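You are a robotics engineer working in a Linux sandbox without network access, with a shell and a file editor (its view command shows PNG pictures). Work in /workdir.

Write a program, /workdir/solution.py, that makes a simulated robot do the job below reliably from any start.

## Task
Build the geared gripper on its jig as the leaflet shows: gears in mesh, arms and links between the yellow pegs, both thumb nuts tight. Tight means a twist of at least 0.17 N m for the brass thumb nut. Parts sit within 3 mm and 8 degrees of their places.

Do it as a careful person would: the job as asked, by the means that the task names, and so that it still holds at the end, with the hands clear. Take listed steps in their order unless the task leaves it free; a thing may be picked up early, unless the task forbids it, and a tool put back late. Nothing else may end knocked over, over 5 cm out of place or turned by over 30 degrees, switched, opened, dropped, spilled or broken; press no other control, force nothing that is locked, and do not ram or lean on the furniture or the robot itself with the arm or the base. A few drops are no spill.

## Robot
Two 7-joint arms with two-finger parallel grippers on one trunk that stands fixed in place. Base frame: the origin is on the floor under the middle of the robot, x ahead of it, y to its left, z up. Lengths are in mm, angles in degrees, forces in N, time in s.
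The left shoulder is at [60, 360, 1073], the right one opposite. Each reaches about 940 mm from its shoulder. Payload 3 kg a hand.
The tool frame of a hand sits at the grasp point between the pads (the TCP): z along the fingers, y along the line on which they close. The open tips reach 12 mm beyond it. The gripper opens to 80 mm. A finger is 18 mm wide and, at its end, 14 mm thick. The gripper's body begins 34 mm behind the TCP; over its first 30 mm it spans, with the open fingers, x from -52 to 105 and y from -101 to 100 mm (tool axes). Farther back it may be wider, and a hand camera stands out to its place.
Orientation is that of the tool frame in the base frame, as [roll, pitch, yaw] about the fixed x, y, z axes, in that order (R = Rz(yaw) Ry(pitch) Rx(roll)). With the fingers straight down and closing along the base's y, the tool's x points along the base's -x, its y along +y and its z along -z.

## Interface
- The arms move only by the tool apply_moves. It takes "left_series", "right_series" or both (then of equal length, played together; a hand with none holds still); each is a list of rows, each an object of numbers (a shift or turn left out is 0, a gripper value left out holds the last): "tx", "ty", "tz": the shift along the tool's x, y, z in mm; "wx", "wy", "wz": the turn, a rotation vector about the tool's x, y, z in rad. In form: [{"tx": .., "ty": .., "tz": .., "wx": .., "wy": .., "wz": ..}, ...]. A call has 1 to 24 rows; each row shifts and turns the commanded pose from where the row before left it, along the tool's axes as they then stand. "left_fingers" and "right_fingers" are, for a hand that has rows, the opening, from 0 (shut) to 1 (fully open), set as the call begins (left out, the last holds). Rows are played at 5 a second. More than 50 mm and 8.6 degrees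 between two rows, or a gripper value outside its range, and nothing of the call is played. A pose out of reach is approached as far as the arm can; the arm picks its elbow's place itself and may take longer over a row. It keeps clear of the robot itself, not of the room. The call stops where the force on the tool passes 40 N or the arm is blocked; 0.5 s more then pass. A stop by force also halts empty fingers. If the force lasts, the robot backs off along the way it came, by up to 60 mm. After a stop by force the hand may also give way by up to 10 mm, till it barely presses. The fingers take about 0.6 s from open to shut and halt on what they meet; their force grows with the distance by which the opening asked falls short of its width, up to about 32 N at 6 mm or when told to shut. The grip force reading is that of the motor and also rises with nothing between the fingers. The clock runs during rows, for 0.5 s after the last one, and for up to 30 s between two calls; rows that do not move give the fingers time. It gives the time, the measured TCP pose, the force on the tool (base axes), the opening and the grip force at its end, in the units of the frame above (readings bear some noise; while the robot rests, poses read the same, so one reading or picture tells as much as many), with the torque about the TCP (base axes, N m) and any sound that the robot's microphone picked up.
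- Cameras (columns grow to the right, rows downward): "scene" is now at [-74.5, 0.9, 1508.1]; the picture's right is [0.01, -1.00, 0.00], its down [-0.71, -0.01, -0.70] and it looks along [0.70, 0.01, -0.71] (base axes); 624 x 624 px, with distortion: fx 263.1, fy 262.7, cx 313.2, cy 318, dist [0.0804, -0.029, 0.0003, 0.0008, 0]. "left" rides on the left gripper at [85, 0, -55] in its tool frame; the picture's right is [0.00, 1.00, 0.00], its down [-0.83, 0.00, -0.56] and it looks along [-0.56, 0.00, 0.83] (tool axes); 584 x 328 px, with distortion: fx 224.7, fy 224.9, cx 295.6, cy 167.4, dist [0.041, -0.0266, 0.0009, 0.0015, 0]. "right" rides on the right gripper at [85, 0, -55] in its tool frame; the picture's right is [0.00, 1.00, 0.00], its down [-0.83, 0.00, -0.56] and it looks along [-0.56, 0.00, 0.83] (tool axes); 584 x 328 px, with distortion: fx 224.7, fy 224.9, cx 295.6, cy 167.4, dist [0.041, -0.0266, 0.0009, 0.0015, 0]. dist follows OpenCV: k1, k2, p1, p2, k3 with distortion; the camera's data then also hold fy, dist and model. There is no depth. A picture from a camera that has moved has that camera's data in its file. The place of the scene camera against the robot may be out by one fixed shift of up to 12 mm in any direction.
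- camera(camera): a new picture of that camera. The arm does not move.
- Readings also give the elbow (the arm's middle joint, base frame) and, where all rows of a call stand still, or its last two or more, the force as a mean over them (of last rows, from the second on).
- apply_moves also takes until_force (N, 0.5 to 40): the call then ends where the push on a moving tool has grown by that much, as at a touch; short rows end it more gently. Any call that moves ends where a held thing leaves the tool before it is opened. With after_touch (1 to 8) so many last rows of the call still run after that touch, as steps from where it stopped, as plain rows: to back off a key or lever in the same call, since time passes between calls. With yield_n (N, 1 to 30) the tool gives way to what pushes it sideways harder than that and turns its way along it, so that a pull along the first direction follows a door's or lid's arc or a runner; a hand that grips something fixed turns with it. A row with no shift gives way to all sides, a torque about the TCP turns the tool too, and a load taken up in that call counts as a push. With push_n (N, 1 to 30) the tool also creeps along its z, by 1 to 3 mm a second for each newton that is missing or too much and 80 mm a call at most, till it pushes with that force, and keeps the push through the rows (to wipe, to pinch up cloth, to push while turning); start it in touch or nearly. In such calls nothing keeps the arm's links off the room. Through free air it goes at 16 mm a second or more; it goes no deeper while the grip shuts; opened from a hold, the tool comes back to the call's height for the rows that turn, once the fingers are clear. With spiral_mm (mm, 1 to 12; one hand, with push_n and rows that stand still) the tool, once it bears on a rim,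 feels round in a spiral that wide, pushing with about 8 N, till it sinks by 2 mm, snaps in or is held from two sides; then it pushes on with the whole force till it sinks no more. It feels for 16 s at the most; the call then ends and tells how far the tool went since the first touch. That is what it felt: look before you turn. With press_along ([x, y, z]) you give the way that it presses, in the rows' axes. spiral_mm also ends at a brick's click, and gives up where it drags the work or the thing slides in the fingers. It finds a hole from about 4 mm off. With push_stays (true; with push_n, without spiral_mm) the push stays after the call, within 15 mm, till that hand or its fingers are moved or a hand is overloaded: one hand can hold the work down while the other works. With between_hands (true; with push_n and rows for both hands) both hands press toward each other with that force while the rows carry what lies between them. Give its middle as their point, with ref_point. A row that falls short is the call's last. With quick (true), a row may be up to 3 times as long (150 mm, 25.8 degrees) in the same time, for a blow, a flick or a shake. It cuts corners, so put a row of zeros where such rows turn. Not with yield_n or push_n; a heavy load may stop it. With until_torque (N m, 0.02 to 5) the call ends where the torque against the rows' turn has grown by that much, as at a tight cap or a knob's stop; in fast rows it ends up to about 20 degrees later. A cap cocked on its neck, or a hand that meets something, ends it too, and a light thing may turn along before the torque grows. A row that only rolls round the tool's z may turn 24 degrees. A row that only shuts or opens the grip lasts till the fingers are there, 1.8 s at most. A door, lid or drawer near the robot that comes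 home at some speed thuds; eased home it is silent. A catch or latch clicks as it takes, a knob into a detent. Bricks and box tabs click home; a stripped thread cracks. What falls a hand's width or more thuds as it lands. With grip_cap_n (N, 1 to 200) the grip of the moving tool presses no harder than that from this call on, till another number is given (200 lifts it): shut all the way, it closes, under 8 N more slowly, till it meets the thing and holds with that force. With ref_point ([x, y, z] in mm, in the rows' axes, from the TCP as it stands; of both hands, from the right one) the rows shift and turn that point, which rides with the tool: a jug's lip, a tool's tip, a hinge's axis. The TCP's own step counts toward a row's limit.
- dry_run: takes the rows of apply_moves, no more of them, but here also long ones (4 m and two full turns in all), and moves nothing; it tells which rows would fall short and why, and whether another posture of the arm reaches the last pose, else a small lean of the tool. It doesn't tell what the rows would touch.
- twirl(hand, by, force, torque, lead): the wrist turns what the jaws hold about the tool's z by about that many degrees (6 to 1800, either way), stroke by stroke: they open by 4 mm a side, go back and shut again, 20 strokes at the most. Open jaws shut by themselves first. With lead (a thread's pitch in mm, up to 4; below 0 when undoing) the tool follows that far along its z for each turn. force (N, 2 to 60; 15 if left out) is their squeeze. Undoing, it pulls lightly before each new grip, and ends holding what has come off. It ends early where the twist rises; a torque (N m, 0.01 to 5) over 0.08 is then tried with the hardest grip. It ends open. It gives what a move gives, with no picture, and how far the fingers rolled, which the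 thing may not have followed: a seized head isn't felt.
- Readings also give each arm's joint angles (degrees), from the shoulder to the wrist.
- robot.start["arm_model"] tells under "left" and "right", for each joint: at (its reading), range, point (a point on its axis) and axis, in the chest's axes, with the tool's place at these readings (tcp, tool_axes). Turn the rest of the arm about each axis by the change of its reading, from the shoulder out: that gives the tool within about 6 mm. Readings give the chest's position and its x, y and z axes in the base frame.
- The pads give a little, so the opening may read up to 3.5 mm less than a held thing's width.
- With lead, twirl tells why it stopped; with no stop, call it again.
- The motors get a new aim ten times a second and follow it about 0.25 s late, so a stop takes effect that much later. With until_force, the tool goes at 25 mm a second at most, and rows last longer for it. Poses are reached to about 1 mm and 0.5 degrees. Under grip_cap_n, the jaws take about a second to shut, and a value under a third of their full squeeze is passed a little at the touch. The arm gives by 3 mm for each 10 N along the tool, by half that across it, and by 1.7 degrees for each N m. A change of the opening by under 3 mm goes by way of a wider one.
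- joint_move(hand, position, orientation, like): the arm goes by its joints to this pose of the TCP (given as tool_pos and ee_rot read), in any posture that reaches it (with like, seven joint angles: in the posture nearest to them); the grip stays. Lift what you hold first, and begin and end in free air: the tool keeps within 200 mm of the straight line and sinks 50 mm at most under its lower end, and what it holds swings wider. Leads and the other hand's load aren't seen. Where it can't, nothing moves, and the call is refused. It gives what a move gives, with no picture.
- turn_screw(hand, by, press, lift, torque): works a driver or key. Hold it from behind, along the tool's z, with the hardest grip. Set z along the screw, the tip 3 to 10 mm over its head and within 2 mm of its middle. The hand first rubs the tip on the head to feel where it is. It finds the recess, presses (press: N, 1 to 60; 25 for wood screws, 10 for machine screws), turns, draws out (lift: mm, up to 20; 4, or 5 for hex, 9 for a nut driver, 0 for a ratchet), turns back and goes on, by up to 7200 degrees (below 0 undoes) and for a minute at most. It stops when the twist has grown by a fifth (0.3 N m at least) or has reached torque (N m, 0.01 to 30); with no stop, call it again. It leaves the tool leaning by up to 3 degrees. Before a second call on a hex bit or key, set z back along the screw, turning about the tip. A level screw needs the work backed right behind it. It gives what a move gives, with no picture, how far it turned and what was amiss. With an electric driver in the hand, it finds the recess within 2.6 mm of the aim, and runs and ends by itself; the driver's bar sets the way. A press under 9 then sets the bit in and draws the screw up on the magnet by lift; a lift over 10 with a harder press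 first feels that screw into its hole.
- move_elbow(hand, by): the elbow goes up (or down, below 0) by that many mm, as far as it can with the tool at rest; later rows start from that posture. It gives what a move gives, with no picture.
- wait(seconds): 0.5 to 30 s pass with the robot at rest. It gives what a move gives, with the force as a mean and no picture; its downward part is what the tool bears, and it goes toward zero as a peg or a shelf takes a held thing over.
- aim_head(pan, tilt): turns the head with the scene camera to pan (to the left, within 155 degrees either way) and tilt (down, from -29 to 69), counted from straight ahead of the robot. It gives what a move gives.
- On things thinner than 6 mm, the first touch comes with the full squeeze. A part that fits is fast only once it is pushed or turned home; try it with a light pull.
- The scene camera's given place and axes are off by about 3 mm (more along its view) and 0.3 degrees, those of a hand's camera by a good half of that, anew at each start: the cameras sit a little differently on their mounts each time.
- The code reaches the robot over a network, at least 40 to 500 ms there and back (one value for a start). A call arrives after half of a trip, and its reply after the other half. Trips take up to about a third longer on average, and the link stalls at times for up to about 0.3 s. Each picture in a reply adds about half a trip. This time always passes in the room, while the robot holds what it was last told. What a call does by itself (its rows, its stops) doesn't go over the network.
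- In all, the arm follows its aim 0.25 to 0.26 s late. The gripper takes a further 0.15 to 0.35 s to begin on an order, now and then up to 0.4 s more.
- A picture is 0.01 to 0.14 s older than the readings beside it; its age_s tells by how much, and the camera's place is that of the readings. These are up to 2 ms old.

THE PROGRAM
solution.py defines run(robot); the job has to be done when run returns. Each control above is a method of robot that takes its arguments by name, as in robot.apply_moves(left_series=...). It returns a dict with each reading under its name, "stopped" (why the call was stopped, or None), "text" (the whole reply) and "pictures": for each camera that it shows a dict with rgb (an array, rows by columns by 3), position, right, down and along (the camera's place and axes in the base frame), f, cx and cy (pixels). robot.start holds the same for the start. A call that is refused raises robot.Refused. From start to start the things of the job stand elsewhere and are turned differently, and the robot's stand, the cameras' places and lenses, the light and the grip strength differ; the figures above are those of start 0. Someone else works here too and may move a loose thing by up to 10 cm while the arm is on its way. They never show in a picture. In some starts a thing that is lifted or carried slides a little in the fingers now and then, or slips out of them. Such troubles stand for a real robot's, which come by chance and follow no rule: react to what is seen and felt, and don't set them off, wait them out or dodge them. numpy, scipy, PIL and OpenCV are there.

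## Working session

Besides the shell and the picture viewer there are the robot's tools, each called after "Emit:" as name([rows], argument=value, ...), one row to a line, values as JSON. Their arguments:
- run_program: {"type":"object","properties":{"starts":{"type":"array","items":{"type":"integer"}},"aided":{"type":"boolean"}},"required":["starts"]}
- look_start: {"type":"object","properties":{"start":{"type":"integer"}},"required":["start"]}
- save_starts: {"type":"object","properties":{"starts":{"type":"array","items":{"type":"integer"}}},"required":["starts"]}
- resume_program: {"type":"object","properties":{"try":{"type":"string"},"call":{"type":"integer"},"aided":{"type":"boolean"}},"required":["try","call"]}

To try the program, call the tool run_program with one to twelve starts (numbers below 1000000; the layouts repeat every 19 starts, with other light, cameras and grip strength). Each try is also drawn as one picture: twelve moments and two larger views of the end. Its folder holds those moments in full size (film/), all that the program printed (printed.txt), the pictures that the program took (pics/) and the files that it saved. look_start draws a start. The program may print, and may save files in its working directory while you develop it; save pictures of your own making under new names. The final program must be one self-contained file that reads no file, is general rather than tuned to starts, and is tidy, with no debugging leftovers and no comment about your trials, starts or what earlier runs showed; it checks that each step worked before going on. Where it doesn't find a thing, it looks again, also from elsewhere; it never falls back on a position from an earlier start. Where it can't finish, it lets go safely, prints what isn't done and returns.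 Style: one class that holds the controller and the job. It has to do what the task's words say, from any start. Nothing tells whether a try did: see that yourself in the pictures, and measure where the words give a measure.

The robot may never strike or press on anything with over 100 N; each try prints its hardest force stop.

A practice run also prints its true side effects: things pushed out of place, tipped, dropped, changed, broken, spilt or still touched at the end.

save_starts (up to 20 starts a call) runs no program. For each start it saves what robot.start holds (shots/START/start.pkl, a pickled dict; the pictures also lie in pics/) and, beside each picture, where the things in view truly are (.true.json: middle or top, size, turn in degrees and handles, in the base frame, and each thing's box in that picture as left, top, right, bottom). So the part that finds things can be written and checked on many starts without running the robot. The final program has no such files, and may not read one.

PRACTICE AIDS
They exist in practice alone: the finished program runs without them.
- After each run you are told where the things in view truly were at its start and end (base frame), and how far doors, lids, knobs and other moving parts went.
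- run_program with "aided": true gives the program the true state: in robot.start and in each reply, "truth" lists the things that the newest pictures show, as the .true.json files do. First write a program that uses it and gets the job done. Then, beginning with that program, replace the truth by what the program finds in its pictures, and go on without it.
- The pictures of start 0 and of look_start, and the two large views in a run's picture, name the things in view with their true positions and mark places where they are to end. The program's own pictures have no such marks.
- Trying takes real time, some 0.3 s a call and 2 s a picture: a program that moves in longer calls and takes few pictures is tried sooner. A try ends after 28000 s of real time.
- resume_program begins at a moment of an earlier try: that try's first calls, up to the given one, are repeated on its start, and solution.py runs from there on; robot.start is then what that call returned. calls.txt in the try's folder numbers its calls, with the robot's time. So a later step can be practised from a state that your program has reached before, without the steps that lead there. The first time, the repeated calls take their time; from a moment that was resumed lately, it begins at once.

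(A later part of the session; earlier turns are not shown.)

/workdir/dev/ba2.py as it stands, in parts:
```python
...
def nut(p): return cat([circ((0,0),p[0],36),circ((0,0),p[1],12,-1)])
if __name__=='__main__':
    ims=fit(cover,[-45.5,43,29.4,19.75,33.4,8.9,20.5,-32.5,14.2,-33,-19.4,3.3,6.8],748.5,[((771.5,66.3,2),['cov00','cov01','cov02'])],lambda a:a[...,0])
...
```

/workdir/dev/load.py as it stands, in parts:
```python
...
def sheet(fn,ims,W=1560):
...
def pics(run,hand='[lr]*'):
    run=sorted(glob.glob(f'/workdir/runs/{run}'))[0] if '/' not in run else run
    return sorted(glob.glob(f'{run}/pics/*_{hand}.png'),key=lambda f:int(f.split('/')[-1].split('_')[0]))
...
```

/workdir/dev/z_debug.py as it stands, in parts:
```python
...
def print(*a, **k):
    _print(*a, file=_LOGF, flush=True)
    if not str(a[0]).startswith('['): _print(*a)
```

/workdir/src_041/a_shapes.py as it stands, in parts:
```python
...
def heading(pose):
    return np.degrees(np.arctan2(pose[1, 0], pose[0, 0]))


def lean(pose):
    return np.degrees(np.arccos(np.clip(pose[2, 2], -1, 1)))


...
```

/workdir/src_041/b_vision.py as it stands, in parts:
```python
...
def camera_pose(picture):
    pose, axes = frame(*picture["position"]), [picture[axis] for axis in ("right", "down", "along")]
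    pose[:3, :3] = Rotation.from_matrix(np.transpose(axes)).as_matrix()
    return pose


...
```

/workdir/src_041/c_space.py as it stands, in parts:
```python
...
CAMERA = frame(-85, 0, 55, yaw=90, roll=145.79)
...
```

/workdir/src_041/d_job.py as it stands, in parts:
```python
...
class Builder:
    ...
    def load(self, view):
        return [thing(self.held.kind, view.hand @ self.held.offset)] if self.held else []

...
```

Emit:
run_program(starts=[72,73,74,75,77,78,79,80,81,82])

```text
start 72: the program ran to its end; ended at 355 s after 178 calls; force stops 0; side effects: none; picture: runs/041_start72/film.png
truly, at the start (base frame, mm): gear arm middle [578.0, 117.0, 750.0], turned -127.0 degrees; straight link middle [596.0, -134.0, 750.0], turned 1.0 degrees; left jaw middle [692.0, -139.0, 751.0], turned -88.0 degrees; gear arm middle [573.0, 264.0, 750.0], turned -105.0 degrees; straight link middle [590.0, -190.0, 750.0], turned -1.0 degrees; right jaw middle [696.0, -243.0, 751.0], turned 48.0 degrees; drive pinion middle [533.0, -77.0, 753.0], turned 109.0 degrees; cover plate middle [712.0, 126.0, 744.0], turned -96.0 degrees; brass thumb nut middle [669.0, 227.0, 747.0], turned 170.0 degrees; brass thumb nut middle [662.0, 296.0, 747.0], turned -17.0 degrees; ink pad middle [600.0, -450.0, 808.0], turned -90.0 degrees; rubber stamp middle [760.0, -440.0, 839.0], turned -90.0 degrees; blue lead middle [603.0, 395.0, 743.0]; blue plug middle [692.0, 369.0, 746.0], turned -90.0 degrees; gripper jig middle [667.0, -10.0, 762.0], turned -90.0 degrees; gripper leaflet middle [833.0, 8.0, 889.0], turned -90.0 degrees
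truly, at the end (base frame, mm): gear arm middle [663.0, 54.0, 754.0], turned -67.0 degrees; straight link middle [596.0, -134.0, 750.0], turned 1.0 degrees; left jaw middle [692.0, -139.0, 751.0], turned -88.0 degrees; gear arm middle [573.0, 264.0, 750.0], turned -105.0 degrees; straight link middle [590.0, -190.0, 750.0], turned -1.0 degrees; right jaw middle [696.0, -243.0, 751.0], turned 48.0 degrees; drive pinion middle [533.0, -77.0, 753.0], turned 109.0 degrees; cover plate middle [712.0, 126.0, 744.0], turned -96.0 degrees; brass thumb nut middle [669.0, 227.0, 747.0], turned 170.0 degrees; brass thumb nut middle [662.0, 296.0, 747.0], turned -17.0 degrees; ink pad middle [600.0, -450.0, 808.0], turned -90.0 degrees; test card middle [580.0, -620.0, 800.0], turned -85.0 degrees; red lead middle [604.0, 525.0, 743.0]; blue lead middle [603.0, 395.0, 743.0]; red plug middle [690.0, 499.0, 746.0], turned -90.0 degrees; blue plug middle [692.0, 421.0, 746.0], turned -90.0 degrees
the gear arm slipped out of the fingers
the fingers met something beside the gear arm
the fingers met something beside the gear arm
the fingers met something beside the gear arm
the fingers met something beside the gear arm
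the fingers met something beside the gear arm
not done: left gear arm, right gear arm, pinion, left link, right link, left jaw, right jaw, cover, front nut, rear nut

start 73: the program ran to its end; ended at 911 s after 521 calls; force stops 0; side effects: none; picture: runs/041_start73/film.png
truly, at the start (base frame, mm): gear arm middle [590.0, 83.0, 750.0], turned 0.0 degrees; straight link middle [609.0, -164.0, 750.0], turned -35.0 degrees; left jaw middle [725.0, -172.0, 751.0], turned -86.0 degrees; gear arm middle [566.0, 180.0, 750.0], turned -11.0 degrees; straight link middle [603.0, -265.0, 750.0], turned -30.0 degrees; right jaw middle [716.0, -282.0, 751.0], turned -90.0 degrees; drive pinion middle [549.0, -319.0, 753.0], turned 166.0 degrees; cover plate middle [710.0, 58.0, 744.0], turned -93.0 degrees; brass thumb nut middle [678.0, 143.0, 747.0], turned 179.0 degrees; brass thumb nut middle [750.0, 156.0, 747.0], turned 135.0 degrees; ink pad middle [600.0, -500.0, 808.0], turned -90.0 degrees; rubber stamp middle [760.0, -490.0, 839.0], turned -90.0 degrees; gripper jig middle [667.0, -60.0, 762.0], turned -90.0 degrees; blue plug middle [692.0, 319.0, 746.0], turned -90.0 degrees; test card middle [580.0, -670.0, 800.0], turned -85.0 degrees; blue lead middle [603.0, 345.0, 743.0]
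truly, at the end (base frame, mm): gear arm middle [641.0, -87.0, 768.0], turned -37.0 degrees; straight link middle [682.0, -36.0, 768.0], turned 38.0 degrees; left jaw middle [704.0, -24.0, 777.0], turned -89.0 degrees; gear arm middle [641.0, -30.0, 768.0], turned 38.0 degrees; straight link middle [681.0, -81.0, 768.0], turned -37.0 degrees; right jaw middle [703.0, -91.0, 777.0], turned -89.0 degrees; drive pinion middle [596.0, -79.0, 771.0], turned -88.0 degrees; cover plate middle [629.0, -59.0, 770.0], turned -89.0 degrees; brass thumb nut middle [651.0, -59.0, 782.0], turned -126.0 degrees; brass thumb nut middle [597.0, -44.0, 782.0], turned -38.0 degrees; ink pad middle [600.0, -500.0, 808.0], turned -90.0 degrees; red lead middle [604.0, 475.0, 743.0]; test card middle [580.0, -670.0, 800.0], turned -85.0 degrees; blue lead middle [603.0, 345.0, 743.0]; red plug middle [690.0, 449.0, 746.0], turned -90.0 degrees; red plug middle [690.0, 501.0, 746.0], turned -90.0 degrees
front nut: tight with 0.28 N m after 6.2 turns
rear nut: tight with 0.29 N m after 6.1 turns
the gripper is built

start 74: the program ran to its end; ended at 2204 s after 1654 calls; force stops 0; side effects: gr nut0 on the floor; picture: runs/041_start74/film.png
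truly, at the start (base frame, mm): gear arm middle [590.0, 56.0, 750.0], turned -9.0 degrees; straight link middle [570.0, -185.0, 750.0], turned -18.0 degrees; left jaw middle [700.0, -220.0, 751.0], turned 50.0 degrees; gear arm middle [589.0, 147.0, 750.0], turned -43.0 degrees; straight link middle [564.0, -229.0, 750.0], turned -5.0 degrees; right jaw middle [573.0, -312.0, 751.0], turned 144.0 degrees; drive pinion middle [676.0, -298.0, 753.0], turned 100.0 degrees; cover plate middle [711.0, 74.0, 744.0], turned -87.0 degrees; brass thumb nut middle [688.0, 171.0, 747.0], turned -170.0 degrees; brass thumb nut middle [739.0, 194.0, 747.0], turned -38.0 degrees; ink pad middle [600.0, -500.0, 808.0], turned -90.0 degrees; gripper leaflet middle [838.0, -60.0, 889.0], turned -90.0 degrees; gripper jig middle [667.0, -60.0, 762.0], turned -90.0 degrees; blue plug middle [692.0, 319.0, 746.0], turned -90.0 degrees; blue lead middle [603.0, 345.0, 743.0]; blue plug middle [692.0, 371.0, 746.0], turned -90.0 degrees
truly, at the end (base frame, mm): gear arm middle [643.0, -89.0, 768.0], turned -38.0 degrees; straight link middle [683.0, -83.0, 768.0], turned -37.0 degrees; left jaw middle [706.0, -26.0, 777.0], turned -90.0 degrees; gear arm middle [643.0, -31.0, 768.0], turned 38.0 degrees; straight link middle [683.0, -37.0, 768.0], turned 38.0 degrees; right jaw middle [705.0, -93.0, 777.0], turned -89.0 degrees; drive pinion middle [597.0, -80.0, 771.0], turned -179.0 degrees; cover plate middle [630.0, -60.0, 770.0], turned -90.0 degrees; brass thumb nut middle [234.0, 47.0, 13.0], turned -169.0 degrees; brass thumb nut middle [652.0, -60.0, 782.0], turned 53.0 degrees; ink pad middle [600.0, -500.0, 808.0], turned -90.0 degrees; red lead middle [604.0, 475.0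, 743.0]; test card middle [580.0, -670.0, 800.0], turned -85.0 degrees; blue lead middle [603.0, 345.0, 743.0]; red plug middle [690.0, 449.0, 746.0], turned -90.0 degrees; red plug middle [690.0, 501.0, 746.0], turned -90.0 degrees
the link slipped out of the fingers
the cover slipped out of the fingers
the nut slipped out of the fingers
front nut: tight with 0.27 N m after 6.1 turns
no nut is to be seen
no nut is to be seen
no nut is to be seen
no nut is to be seen
no nut is to be seen
no nut is to be seen
not done: rear nut

start 75: the program ran to its end; ended at 885 s after 556 calls; force stops 0; side effects: none; picture: runs/041_start75/film.png
truly, at the start (base frame, mm): gear arm middle [558.0, 111.0, 750.0], turned 94.0 degrees; straight link middle [560.0, -115.0, 750.0], turned -21.0 degrees; left jaw middle [720.0, -203.0, 751.0], turned 53.0 degrees; gear arm middle [583.0, 223.0, 750.0], turned -5.0 degrees; straight link middle [560.0, -183.0, 750.0], turned 38.0 degrees; right jaw middle [603.0, -269.0, 751.0], turned 41.0 degrees; drive pinion middle [529.0, -17.0, 753.0], turned 33.0 degrees; cover plate middle [726.0, 126.0, 744.0], turned -90.0 degrees; brass thumb nut middle [684.0, 216.0, 747.0], turned 148.0 degrees; brass thumb nut middle [773.0, 233.0, 747.0], turned -106.0 degrees; blue lead middle [603.0, 395.0, 743.0]; blue plug middle [692.0, 369.0, 746.0], turned -90.0 degrees; blue plug middle [692.0, 421.0, 746.0], turned -90.0 degrees; ink pad middle [600.0, -450.0, 808.0], turned -90.0 degrees; red plug middle [690.0, 499.0, 746.0], turned -90.0 degrees; red lead middle [604.0, 525.0, 743.0]
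truly, at the end (base frame, mm): gear arm middle [642.0, 18.0, 768.0], turned 38.0 degrees; straight link middle [683.0, 12.0, 768.0], turned 39.0 degrees; left jaw middle [704.0, 24.0, 777.0], turned -89.0 degrees; gear arm middle [643.0, -39.0, 768.0], turned -37.0 degrees; straight link middle [683.0, -33.0, 768.0], turned -37.0 degrees; right jaw middle [705.0, -44.0, 777.0], turned -90.0 degrees; drive pinion middle [598.0, -30.0, 771.0], turned 44.0 degrees; cover plate middle [631.0, -10.0, 770.0], turned -89.0 degrees; brass thumb nut middle [652.0, -10.0, 782.0], turned -159.0 degrees; brass thumb nut middle [598.0, 3.0, 782.0], turned 171.0 degrees; ink pad middle [600.0, -450.0, 808.0], turned -90.0 degrees; test card middle [580.0, -620.0, 800.0], turned -85.0 degrees; red lead middle [604.0, 525.0, 743.0]; blue lead middle [603.0, 395.0, 743.0]; red plug middle [690.0, 499.0, 746.0], turned -90.0 degrees; blue plug middle [692.0, 421.0, 746.0], turned -90.0 degrees
truly, parts that move: left store cupboard door turns from 0 (shut) to 108 (open) degrees: 0 at the start, 0 to 0 on the way, 0 at the end
the gear arm slipped out of the fingers
front nut: tight with 0.32 N m after 6.1 turns
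rear nut: tight with 0.27 N m after 6.2 turns
the gripper is built

start 77: the program ran to its end; ended at 855 s after 530 calls; force stops 0; side effects: none; picture: runs/041_start77/film.png
truly, at the start (base frame, mm): gear arm middle [585.0, 188.0, 750.0], turned -170.0 degrees; straight link middle [561.0, -62.0, 750.0], turned 4.0 degrees; left jaw middle [712.0, -104.0, 751.0], turned -69.0 degrees; gear arm middle [597.0, 295.0, 750.0], turned 12.0 degrees; straight link middle [599.0, -142.0, 750.0], turned 83.0 degrees; right jaw middle [693.0, -213.0, 751.0], turned -86.0 degrees; drive pinion middle [622.0, -76.0, 753.0], turned 180.0 degrees; cover plate middle [722.0, 169.0, 744.0], turned -85.0 degrees; brass thumb nut middle [686.0, 283.0, 747.0], turned 177.0 degrees; brass thumb nut middle [746.0, 268.0, 747.0], turned -153.0 degrees; ink pad middle [600.0, -400.0, 808.0], turned -90.0 degrees; rubber stamp middle [760.0, -390.0, 839.0], turned -90.0 degrees; gripper jig middle [667.0, 40.0, 762.0], turned -90.0 degrees; blue lead middle [603.0, 445.0, 743.0]; gripper leaflet middle [838.0, 40.0, 889.0], turned -90.0 degrees; blue plug middle [692.0, 419.0, 746.0], turned -90.0 degrees
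truly, at the end (base frame, mm): gear arm middle [643.0, 69.0, 768.0], turned 38.0 degrees; straight link middle [683.0, 63.0, 768.0], turned 38.0 degrees; left jaw middle [705.0, 75.0, 777.0], turned -90.0 degrees; gear arm middle [643.0, 12.0, 768.0], turned -38.0 degrees; straight link middle [683.0, 17.0, 768.0], turned -38.0 degrees; right jaw middle [704.0, 5.0, 777.0], turned -91.0 degrees; drive pinion middle [598.0, 20.0, 771.0], turned 180.0 degrees; cover plate middle [630.0, 40.0, 770.0], turned -90.0 degrees; brass thumb nut middle [652.0, 40.0, 782.0], turned -134.0 degrees; brass thumb nut middle [598.0, 54.0, 782.0], turned -55.0 degrees; ink pad middle [600.0, -400.0, 808.0], turned -90.0 degrees; test card middle [580.0, -570.0, 800.0], turned -85.0 degrees; blue lead middle [603.0, 445.0, 743.0]; red lead middle [604.0, 575.0, 743.0]; blue plug middle [692.0, 471.0, 746.0], turned -90.0 degrees; blue plug middle [692.0, 419.0, 746.0], turned -90.0 degrees
the left jaw slipped out of the fingers
front nut: tight with 0.27 N m after 6.1 turns
rear nut: tight with 0.27 N m after 6.1 turns
the gripper is built

start 78: the program ran to its end; ended at 1002 s after 535 calls; force stops 0; side effects: none; picture: runs/041_start78/film.png
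truly, at the start (base frame, mm): gear arm middle [589.0, 175.0, 750.0], turned 64.0 degrees; straight link middle [671.0, -126.0, 750.0], turned -179.0 degrees; left jaw middle [724.0, -65.0, 751.0], turned -91.0 degrees; gear arm middle [575.0, 298.0, 750.0], turned -37.0 degrees; straight link middle [584.0, -84.0, 750.0], turned 1.0 degrees; right jaw middle [639.0, -194.0, 751.0], turned -73.0 degrees; drive pinion middle [741.0, -185.0, 753.0], turned 110.0 degrees; cover plate middle [701.0, 171.0, 744.0], turned -89.0 degrees; brass thumb nut middle [707.0, 240.0, 747.0], turned 179.0 degrees; brass thumb nut middle [752.0, 275.0, 747.0], turned 177.0 degrees; ink pad middle [600.0, -400.0, 808.0], turned -90.0 degrees; gripper jig middle [667.0, 40.0, 762.0], turned -90.0 degrees; rubber stamp middle [760.0, -390.0, 839.0], turned -90.0 degrees; blue lead middle [603.0, 445.0, 743.0]; blue plug middle [692.0, 419.0, 746.0], turned -90.0 degrees; gripper leaflet middle [838.0, 40.0, 889.0], turned -90.0 degrees
truly, at the end (base frame, mm): gear arm middle [641.0, 70.0, 768.0], turned 38.0 degrees; straight link middle [681.0, 18.0, 768.0], turned -37.0 degrees; left jaw middle [703.0, 75.0, 777.0], turned -90.0 degrees; gear arm middle [641.0, 12.0, 768.0], turned -37.0 degrees; straight link middle [681.0, 64.0, 768.0], turned 38.0 degrees; right jaw middle [703.0, 8.0, 777.0], turned -90.0 degrees; drive pinion middle [596.0, 21.0, 771.0], turned 90.0 degrees; cover plate middle [629.0, 40.0, 770.0], turned -90.0 degrees; brass thumb nut middle [650.0, 41.0, 782.0], turned -117.0 degrees; brass thumb nut middle [596.0, 55.0, 782.0], turned -78.0 degrees; ink pad middle [600.0, -400.0, 808.0], turned -90.0 degrees; test card middle [580.0, -570.0, 800.0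], turned -85.0 degrees; blue lead middle [603.0, 445.0, 743.0]; red lead middle [604.0, 575.0, 743.0]; blue plug middle [692.0, 471.0, 746.0], turned -90.0 degrees; blue plug middle [692.0, 419.0, 746.0], turned -90.0 degrees
the cover slipped out of the fingers
front nut: tight with 0.27 N m after 6.1 turns
rear nut: tight with 0.30 N m after 6.1 turns
the gripper is built

start 79: the program ran to its end; ended at 1175 s after 710 calls; force stops 0; side effects: none; picture: runs/041_start79/film.png
truly, at the start (base frame, mm): gear arm middle [644.0, 66.0, 750.0], turned -1.0 degrees; straight link middle [655.0, -166.0, 750.0], turned 22.0 degrees; left jaw middle [753.0, -177.0, 751.0], turned -83.0 degrees; gear arm middle [633.0, 138.0, 750.0], turned -162.0 degrees; straight link middle [619.0, -263.0, 750.0], turned -16.0 degrees; right jaw middle [727.0, -280.0, 751.0], turned -107.0 degrees; drive pinion middle [713.0, -346.0, 753.0], turned 84.0 degrees; cover plate middle [630.0, 252.0, 744.0], turned 162.0 degrees; brass thumb nut middle [736.0, 129.0, 747.0], turned 140.0 degrees; brass thumb nut middle [727.0, 73.0, 747.0], turned 159.0 degrees; ink pad middle [650.0, -500.0, 808.0], turned -90.0 degrees; blue lead middle [653.0, 345.0, 743.0]; blue plug middle [742.0, 319.0, 746.0], turned -90.0 degrees; rubber stamp middle [810.0, -490.0, 839.0], turned -90.0 degrees; gripper jig middle [717.0, -60.0, 762.0], turned -90.0 degrees; test card middle [630.0, -670.0, 800.0], turned -85.0 degrees
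truly, at the end (base frame, mm): gear arm middle [692.0, -88.0, 768.0], turned -38.0 degrees; straight link middle [733.0, -37.0, 768.0], turned 37.0 degrees; left jaw middle [754.0, -26.0, 777.0], turned -91.0 degrees; gear arm middle [692.0, -31.0, 768.0], turned 37.0 degrees; straight link middle [732.0, -82.0, 768.0], turned -37.0 degrees; right jaw middle [754.0, -92.0, 777.0], turned -88.0 degrees; drive pinion middle [648.0, -80.0, 771.0], turned -180.0 degrees; cover plate middle [679.0, -59.0, 770.0], turned -90.0 degrees; brass thumb nut middle [648.0, -46.0, 782.0], turned -158.0 degrees; brass thumb nut middle [702.0, -60.0, 782.0], turned -141.0 degrees; ink pad middle [650.0, -500.0, 808.0], turned -90.0 degrees; red lead middle [654.0, 475.0, 743.0]; test card middle [630.0, -670.0, 800.0], turned -85.0 degrees; blue lead middle [653.0, 345.0, 743.0]; red plug middle [740.0, 449.0, 746.0], turned -90.0 degrees; red plug middle [740.0, 501.0, 746.0], turned -90.0 degrees
the pinion does not stay in sight
front nut: tight with 0.35 N m after 6.1 turns
rear nut: tight with 0.28 N m after 6.1 turns
the gripper is built

start 80: the program ran to its end; ended at 1113 s after 597 calls; force stops 0; side effects: none; picture: runs/041_start80/film.png
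truly, at the start (base frame, mm): gear arm middle [687.0, 232.0, 750.0], turned 151.0 degrees; straight link middle [721.0, 1.0, 750.0], turned 4.0 degrees; left jaw middle [804.0, -57.0, 751.0], turned 79.0 degrees; gear arm middle [729.0, 355.0, 750.0], turned 27.0 degrees; straight link middle [683.0, -68.0, 750.0], turned 5.0 degrees; right jaw middle [809.0, -158.0, 751.0], turned 52.0 degrees; drive pinion middle [704.0, -151.0, 753.0], turned -170.0 degrees; cover plate middle [801.0, 205.0, 744.0], turned -88.0 degrees; brass thumb nut middle [805.0, 285.0, 747.0], turned -137.0 degrees; brass thumb nut middle [886.0, 354.0, 747.0], turned -162.0 degrees; ink pad middle [700.0, -350.0, 808.0], turned -90.0 degrees; blue lead middle [703.0, 495.0, 743.0]; blue plug middle [792.0, 469.0, 746.0], turned -90.0 degrees; gripper jig middle [767.0, 90.0, 762.0], turned -90.0 degrees; blue plug middle [792.0, 521.0, 746.0], turned -90.0 degrees; gripper leaflet middle [938.0, 90.0, 889.0], turned -90.0 degrees
truly, at the end (base frame, mm): gear arm middle [742.0, 62.0, 768.0], turned -37.0 degrees; straight link middle [782.0, 68.0, 768.0], turned -36.0 degrees; left jaw middle [805.0, 125.0, 777.0], turned -90.0 degrees; gear arm middle [742.0, 119.0, 768.0], turned 36.0 degrees; straight link middle [783.0, 113.0, 768.0], turned 37.0 degrees; right jaw middle [805.0, 58.0, 777.0], turned -90.0 degrees; drive pinion middle [697.0, 70.0, 771.0], turned -94.0 degrees; cover plate middle [730.0, 91.0, 770.0], turned -90.0 degrees; brass thumb nut middle [751.0, 90.0, 782.0], turned -70.0 degrees; brass thumb nut middle [697.0, 105.0, 782.0], turned -100.0 degrees; test card middle [680.0, -520.0, 800.0], turned -85.0 degrees; ink pad middle [700.0, -350.0, 808.0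], turned -90.0 degrees; blue lead middle [703.0, 495.0, 743.0]
front nut: tight with 0.31 N m after 6.1 turns
rear nut: tight with 0.27 N m after 6.1 turns
the gripper is built

start 81: the program ran to its end; ended at 882 s after 641 calls; force stops 0; side effects: none; picture: runs/041_start81/film.png
truly, at the start (base frame, mm): gear arm middle [588.0, 123.0, 750.0], turned 8.0 degrees; straight link middle [599.0, -107.0, 750.0], turned -16.0 degrees; left jaw middle [722.0, -180.0, 751.0], turned -87.0 degrees; gear arm middle [708.0, 241.0, 750.0], turned -27.0 degrees; straight link middle [576.0, -178.0, 750.0], turned 6.0 degrees; right jaw middle [722.0, -287.0, 751.0], turned -98.0 degrees; drive pinion middle [637.0, -264.0, 753.0], turned 57.0 degrees; cover plate middle [728.0, 145.0, 744.0], turned -97.0 degrees; brass thumb nut middle [629.0, 271.0, 747.0], turned 95.0 degrees; brass thumb nut middle [839.0, 243.0, 747.0], turned -106.0 degrees; ink pad middle [600.0, -450.0, 808.0], turned -90.0 degrees; rubber stamp middle [760.0, -440.0, 839.0], turned -90.0 degrees; gripper jig middle [667.0, -10.0, 762.0], turned -90.0 degrees; blue lead middle [603.0, 395.0, 743.0]; test card middle [580.0, -620.0, 800.0], turned -85.0 degrees; blue plug middle [692.0, 369.0, 746.0], turned -90.0 degrees
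truly, at the end (base frame, mm): gear arm middle [653.0, 12.0, 768.0], turned 30.0 degrees; straight link middle [688.0, -44.0, 768.0], turned -44.0 degrees; left jaw middle [743.0, -40.0, 764.0], turned 4.0 degrees; gear arm middle [646.0, -45.0, 768.0], turned -43.0 degrees; straight link middle [694.0, -17.0, 768.0], turned -16.0 degrees; right jaw middle [707.0, -58.0, 777.0], turned -97.0 degrees; drive pinion middle [603.0, -32.0, 771.0], turned 127.0 degrees; cover plate middle [728.0, 145.0, 744.0], turned -97.0 degrees; brass thumb nut middle [629.0, 271.0, 747.0], turned 95.0 degrees; brass thumb nut middle [839.0, 243.0, 747.0], turned -106.0 degrees; ink pad middle [600.0, -450.0, 808.0], turned -90.0 degrees; test card middle [580.0, -620.0, 800.0], turned -85.0 degrees; red lead middle [604.0, 525.0, 743.0]; blue lead middle [603.0, 395.0, 743.0]; red plug middle [690.0, 499.0, 746.0], turned -90.0 degrees; blue plug middle [692.0, 421.0, 746.0], turned -90.0 degrees
the jig is not where it was
the left jaw is not on its seat
the fingers, 0.0 mm apart, do not hold the left jaw as planned
the left hand falls short of [730. -29. 873.]
the left hand falls short of [729. -31. 903.]
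no left jaw is to be seen
not done: left jaw, right jaw, cover, front nut, rear nut

start 82: the program ran to its end; ended at 908 s after 517 calls; force stops 0; side effects: none; picture: runs/041_start82/film.png
truly, at the start (base frame, mm): gear arm middle [573.0, 119.0, 750.0], turned -12.0 degrees; straight link middle [599.0, -137.0, 750.0], turned 0.0 degrees; left jaw middle [715.0, -129.0, 751.0], turned -96.0 degrees; gear arm middle [560.0, 229.0, 750.0], turned 83.0 degrees; straight link middle [619.0, -232.0, 750.0], turned 14.0 degrees; right jaw middle [719.0, -235.0, 751.0], turned 57.0 degrees; drive pinion middle [553.0, -199.0, 753.0], turned 29.0 degrees; cover plate middle [713.0, 141.0, 744.0], turned -78.0 degrees; brass thumb nut middle [695.0, 234.0, 747.0], turned 90.0 degrees; brass thumb nut middle [765.0, 245.0, 747.0], turned 152.0 degrees; ink pad middle [600.0, -450.0, 808.0], turned -90.0 degrees; rubber stamp middle [760.0, -440.0, 839.0], turned -90.0 degrees; blue lead middle [603.0, 395.0, 743.0]; gripper jig middle [667.0, -10.0, 762.0], turned -90.0 degrees; blue plug middle [692.0, 369.0, 746.0], turned -90.0 degrees; gripper leaflet middle [838.0, -10.0, 889.0], turned -90.0 degrees
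truly, at the end (base frame, mm): gear arm middle [641.0, 18.0, 768.0], turned 38.0 degrees; straight link middle [681.0, 12.0, 768.0], turned 38.0 degrees; left jaw middle [702.0, 23.0, 777.0], turned -89.0 degrees; gear arm middle [642.0, -40.0, 768.0], turned -37.0 degrees; straight link middle [682.0, -33.0, 768.0], turned -37.0 degrees; right jaw middle [703.0, -44.0, 777.0], turned -89.0 degrees; drive pinion middle [597.0, -32.0, 771.0], turned 44.0 degrees; cover plate middle [628.0, -11.0, 770.0], turned -89.0 degrees; brass thumb nut middle [651.0, -11.0, 782.0], turned 133.0 degrees; brass thumb nut middle [597.0, 3.0, 782.0], turned 100.0 degrees; ink pad middle [600.0, -450.0, 808.0], turned -90.0 degrees; test card middle [580.0, -620.0, 800.0], turned -85.0 degrees; red lead middle [604.0, 525.0, 743.0]; blue lead middle [603.0, 395.0, 743.0]; red plug middle [690.0, 499.0, 746.0], turned -90.0 degrees; blue plug middle [692.0, 421.0, 746.0], turned -90.0 degrees
front nut: tight with 0.34 N m after 6.1 turns
rear nut: tight with 0.28 N m after 6.1 turns
the gripper is built
```

```bash
cd /workdir/dev; cat > f1.py <<'EOF'
from load import *
def lab(f,sc=1):
    im=np.ascontiguousarray(cv2.resize(cv2.imread(f)[::-1,::-1,::-1],None,fx=sc,fy=sc,interpolation=cv2.INTER_AREA)); p=json.load(open(f[:-3]+'json')); H=camera_pose(p)@inv(CAMERA)
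    cv2.putText(im,f.split('/')[-1][:-4]+' %.0f %.0f %.0f y%.0f l%.0f'%(*H[:3,3],heading(H),lean(H)),(4,14),0,.5,(255,255,0),1); return im
if __name__=='__main__':
    F=pics(sys.argv[1]); a,b=int(sys.argv[2]),int(sys.argv[3]); sc=float(sys.argv[4])
    print([f.split('/')[-1][:-4] for f in F][-60:] if len(sys.argv)>6 else '')
    sheet(sys.argv[5],[lab(f,sc) for f in F if a<=int(f.split('/')[-1].split('_')[0])<=b],1760)
EOF
python f1.py 041_start72 0 0 1 /tmp/a.png 1; python f1.py 041_start81 0 0 1 /tmp/a.png 1; python f1.py 041_start72 60 110 1 /tmp/a.png; awk '{printf "%s:%s%s ", $1,$2,substr($4,1,1)}' ../runs/041_start72/calls.txt | cut -c500-1500
```

```text
['000_left', '000_right', '003_left', '006_left', '008_left', '014_left', '017_left', '019_left', '022_left', '024_left', '026_left', '029_left', '032_left', '035_left', '038_left', '047_right', '050_right', '052_right', '055_right', '057_right', '060_right', '062_right', '067_right', '072_right', '076_right', '081_right', '090_right', '100_right', '103_right', '106_right', '121_right', '124_right', '127_right', '141_right', '145_right', '147_right', '161_right', '164_right', '166_right', '170_right', '174_right', '177_right', '179_right', '193_right', '196_right', '198_right']
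['513_left', '517_left', '520_left', '522_left', '525_left', '527_left', '529_left', '531_left', '534_left', '541_right', '543_right', '546_right', '549_right', '552_right', '555_right', '557_right', '559_right', '562_right', '566_right', '573_left', '575_left', '577_left', '579_left', '582_left', '586_left', '589_left', '591_left', '594_left', '596_left', '598_left', '601_left', '604_left', '611_right', '613_right', '615_right', '617_right', '620_right', '624_right', '627_right', '629_right', '633_right', '636_right', '643_left', '645_left', '648_left', '650_left', '653_left', '656_left', '659_left', '661_left', '664_left', '666_left', '670_left', '672_left', '675_left', '682_right', '684_right', '686_right', '689_right', '692_right']

:89.4c 59:91.4a 60:93.6a 61:93.9c 62:100.0a 63:101.2a 64:103.4a 65:103.8c 66:106.7a 67:108.8a 68:110.6a 69:112.0a 70:113.2a 71:114.6a 72:115.0c 73:116.6a 74:122.3a 75:124.4a 76:125.4a 77:127.4a 78:128.4a 79:129.8a 80:130.1c 81:132.8a 82:134.2a 83:134.5c 84:139.1a 85:139.4c 86:149.4a 87:150.8a 88:152.9a 89:154.7a 90:156.1a 91:157.5a 92:158.9a 93:160.0a 94:161.9a 95:164.6a 96:166.0a 97:166.3c 98:168.9a 99:170.3a 100:170.6c 101:175.0a 102:175.3c 103:187.9a 104:189.8a 105:191.8a 106:193.6a 107:195.0a 108:196.3a 109:197.7a 110:198.8a 111:200.7a 112:204.3a 113:205.7a 114:206.1c 115:208.7a 116:210.1a 117:210.4c 118:214.8a 119:215.1c 120:231.8a 121:233.2a 122:235.2a 123:237.0a 124:238.4a 125:239.8a 126:241.2a 127:242.3a 128:244.2a 129:246.4a 130:247.9a 131:248.2c 132:250.8a 133:252.2a 134:252.5c 135:256.9a 136:257.2c 137:266.4a 138:270.5a 139:270.8c 140:273.2a 141:274.8a 142:275.2c 143:277.8a 144:279.2a 145:279.5c 146:283.9a 147:284.2c 148:293.9a 149:295.3a 150:297.3a 151:299.1a 152:300.6a 153:
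```

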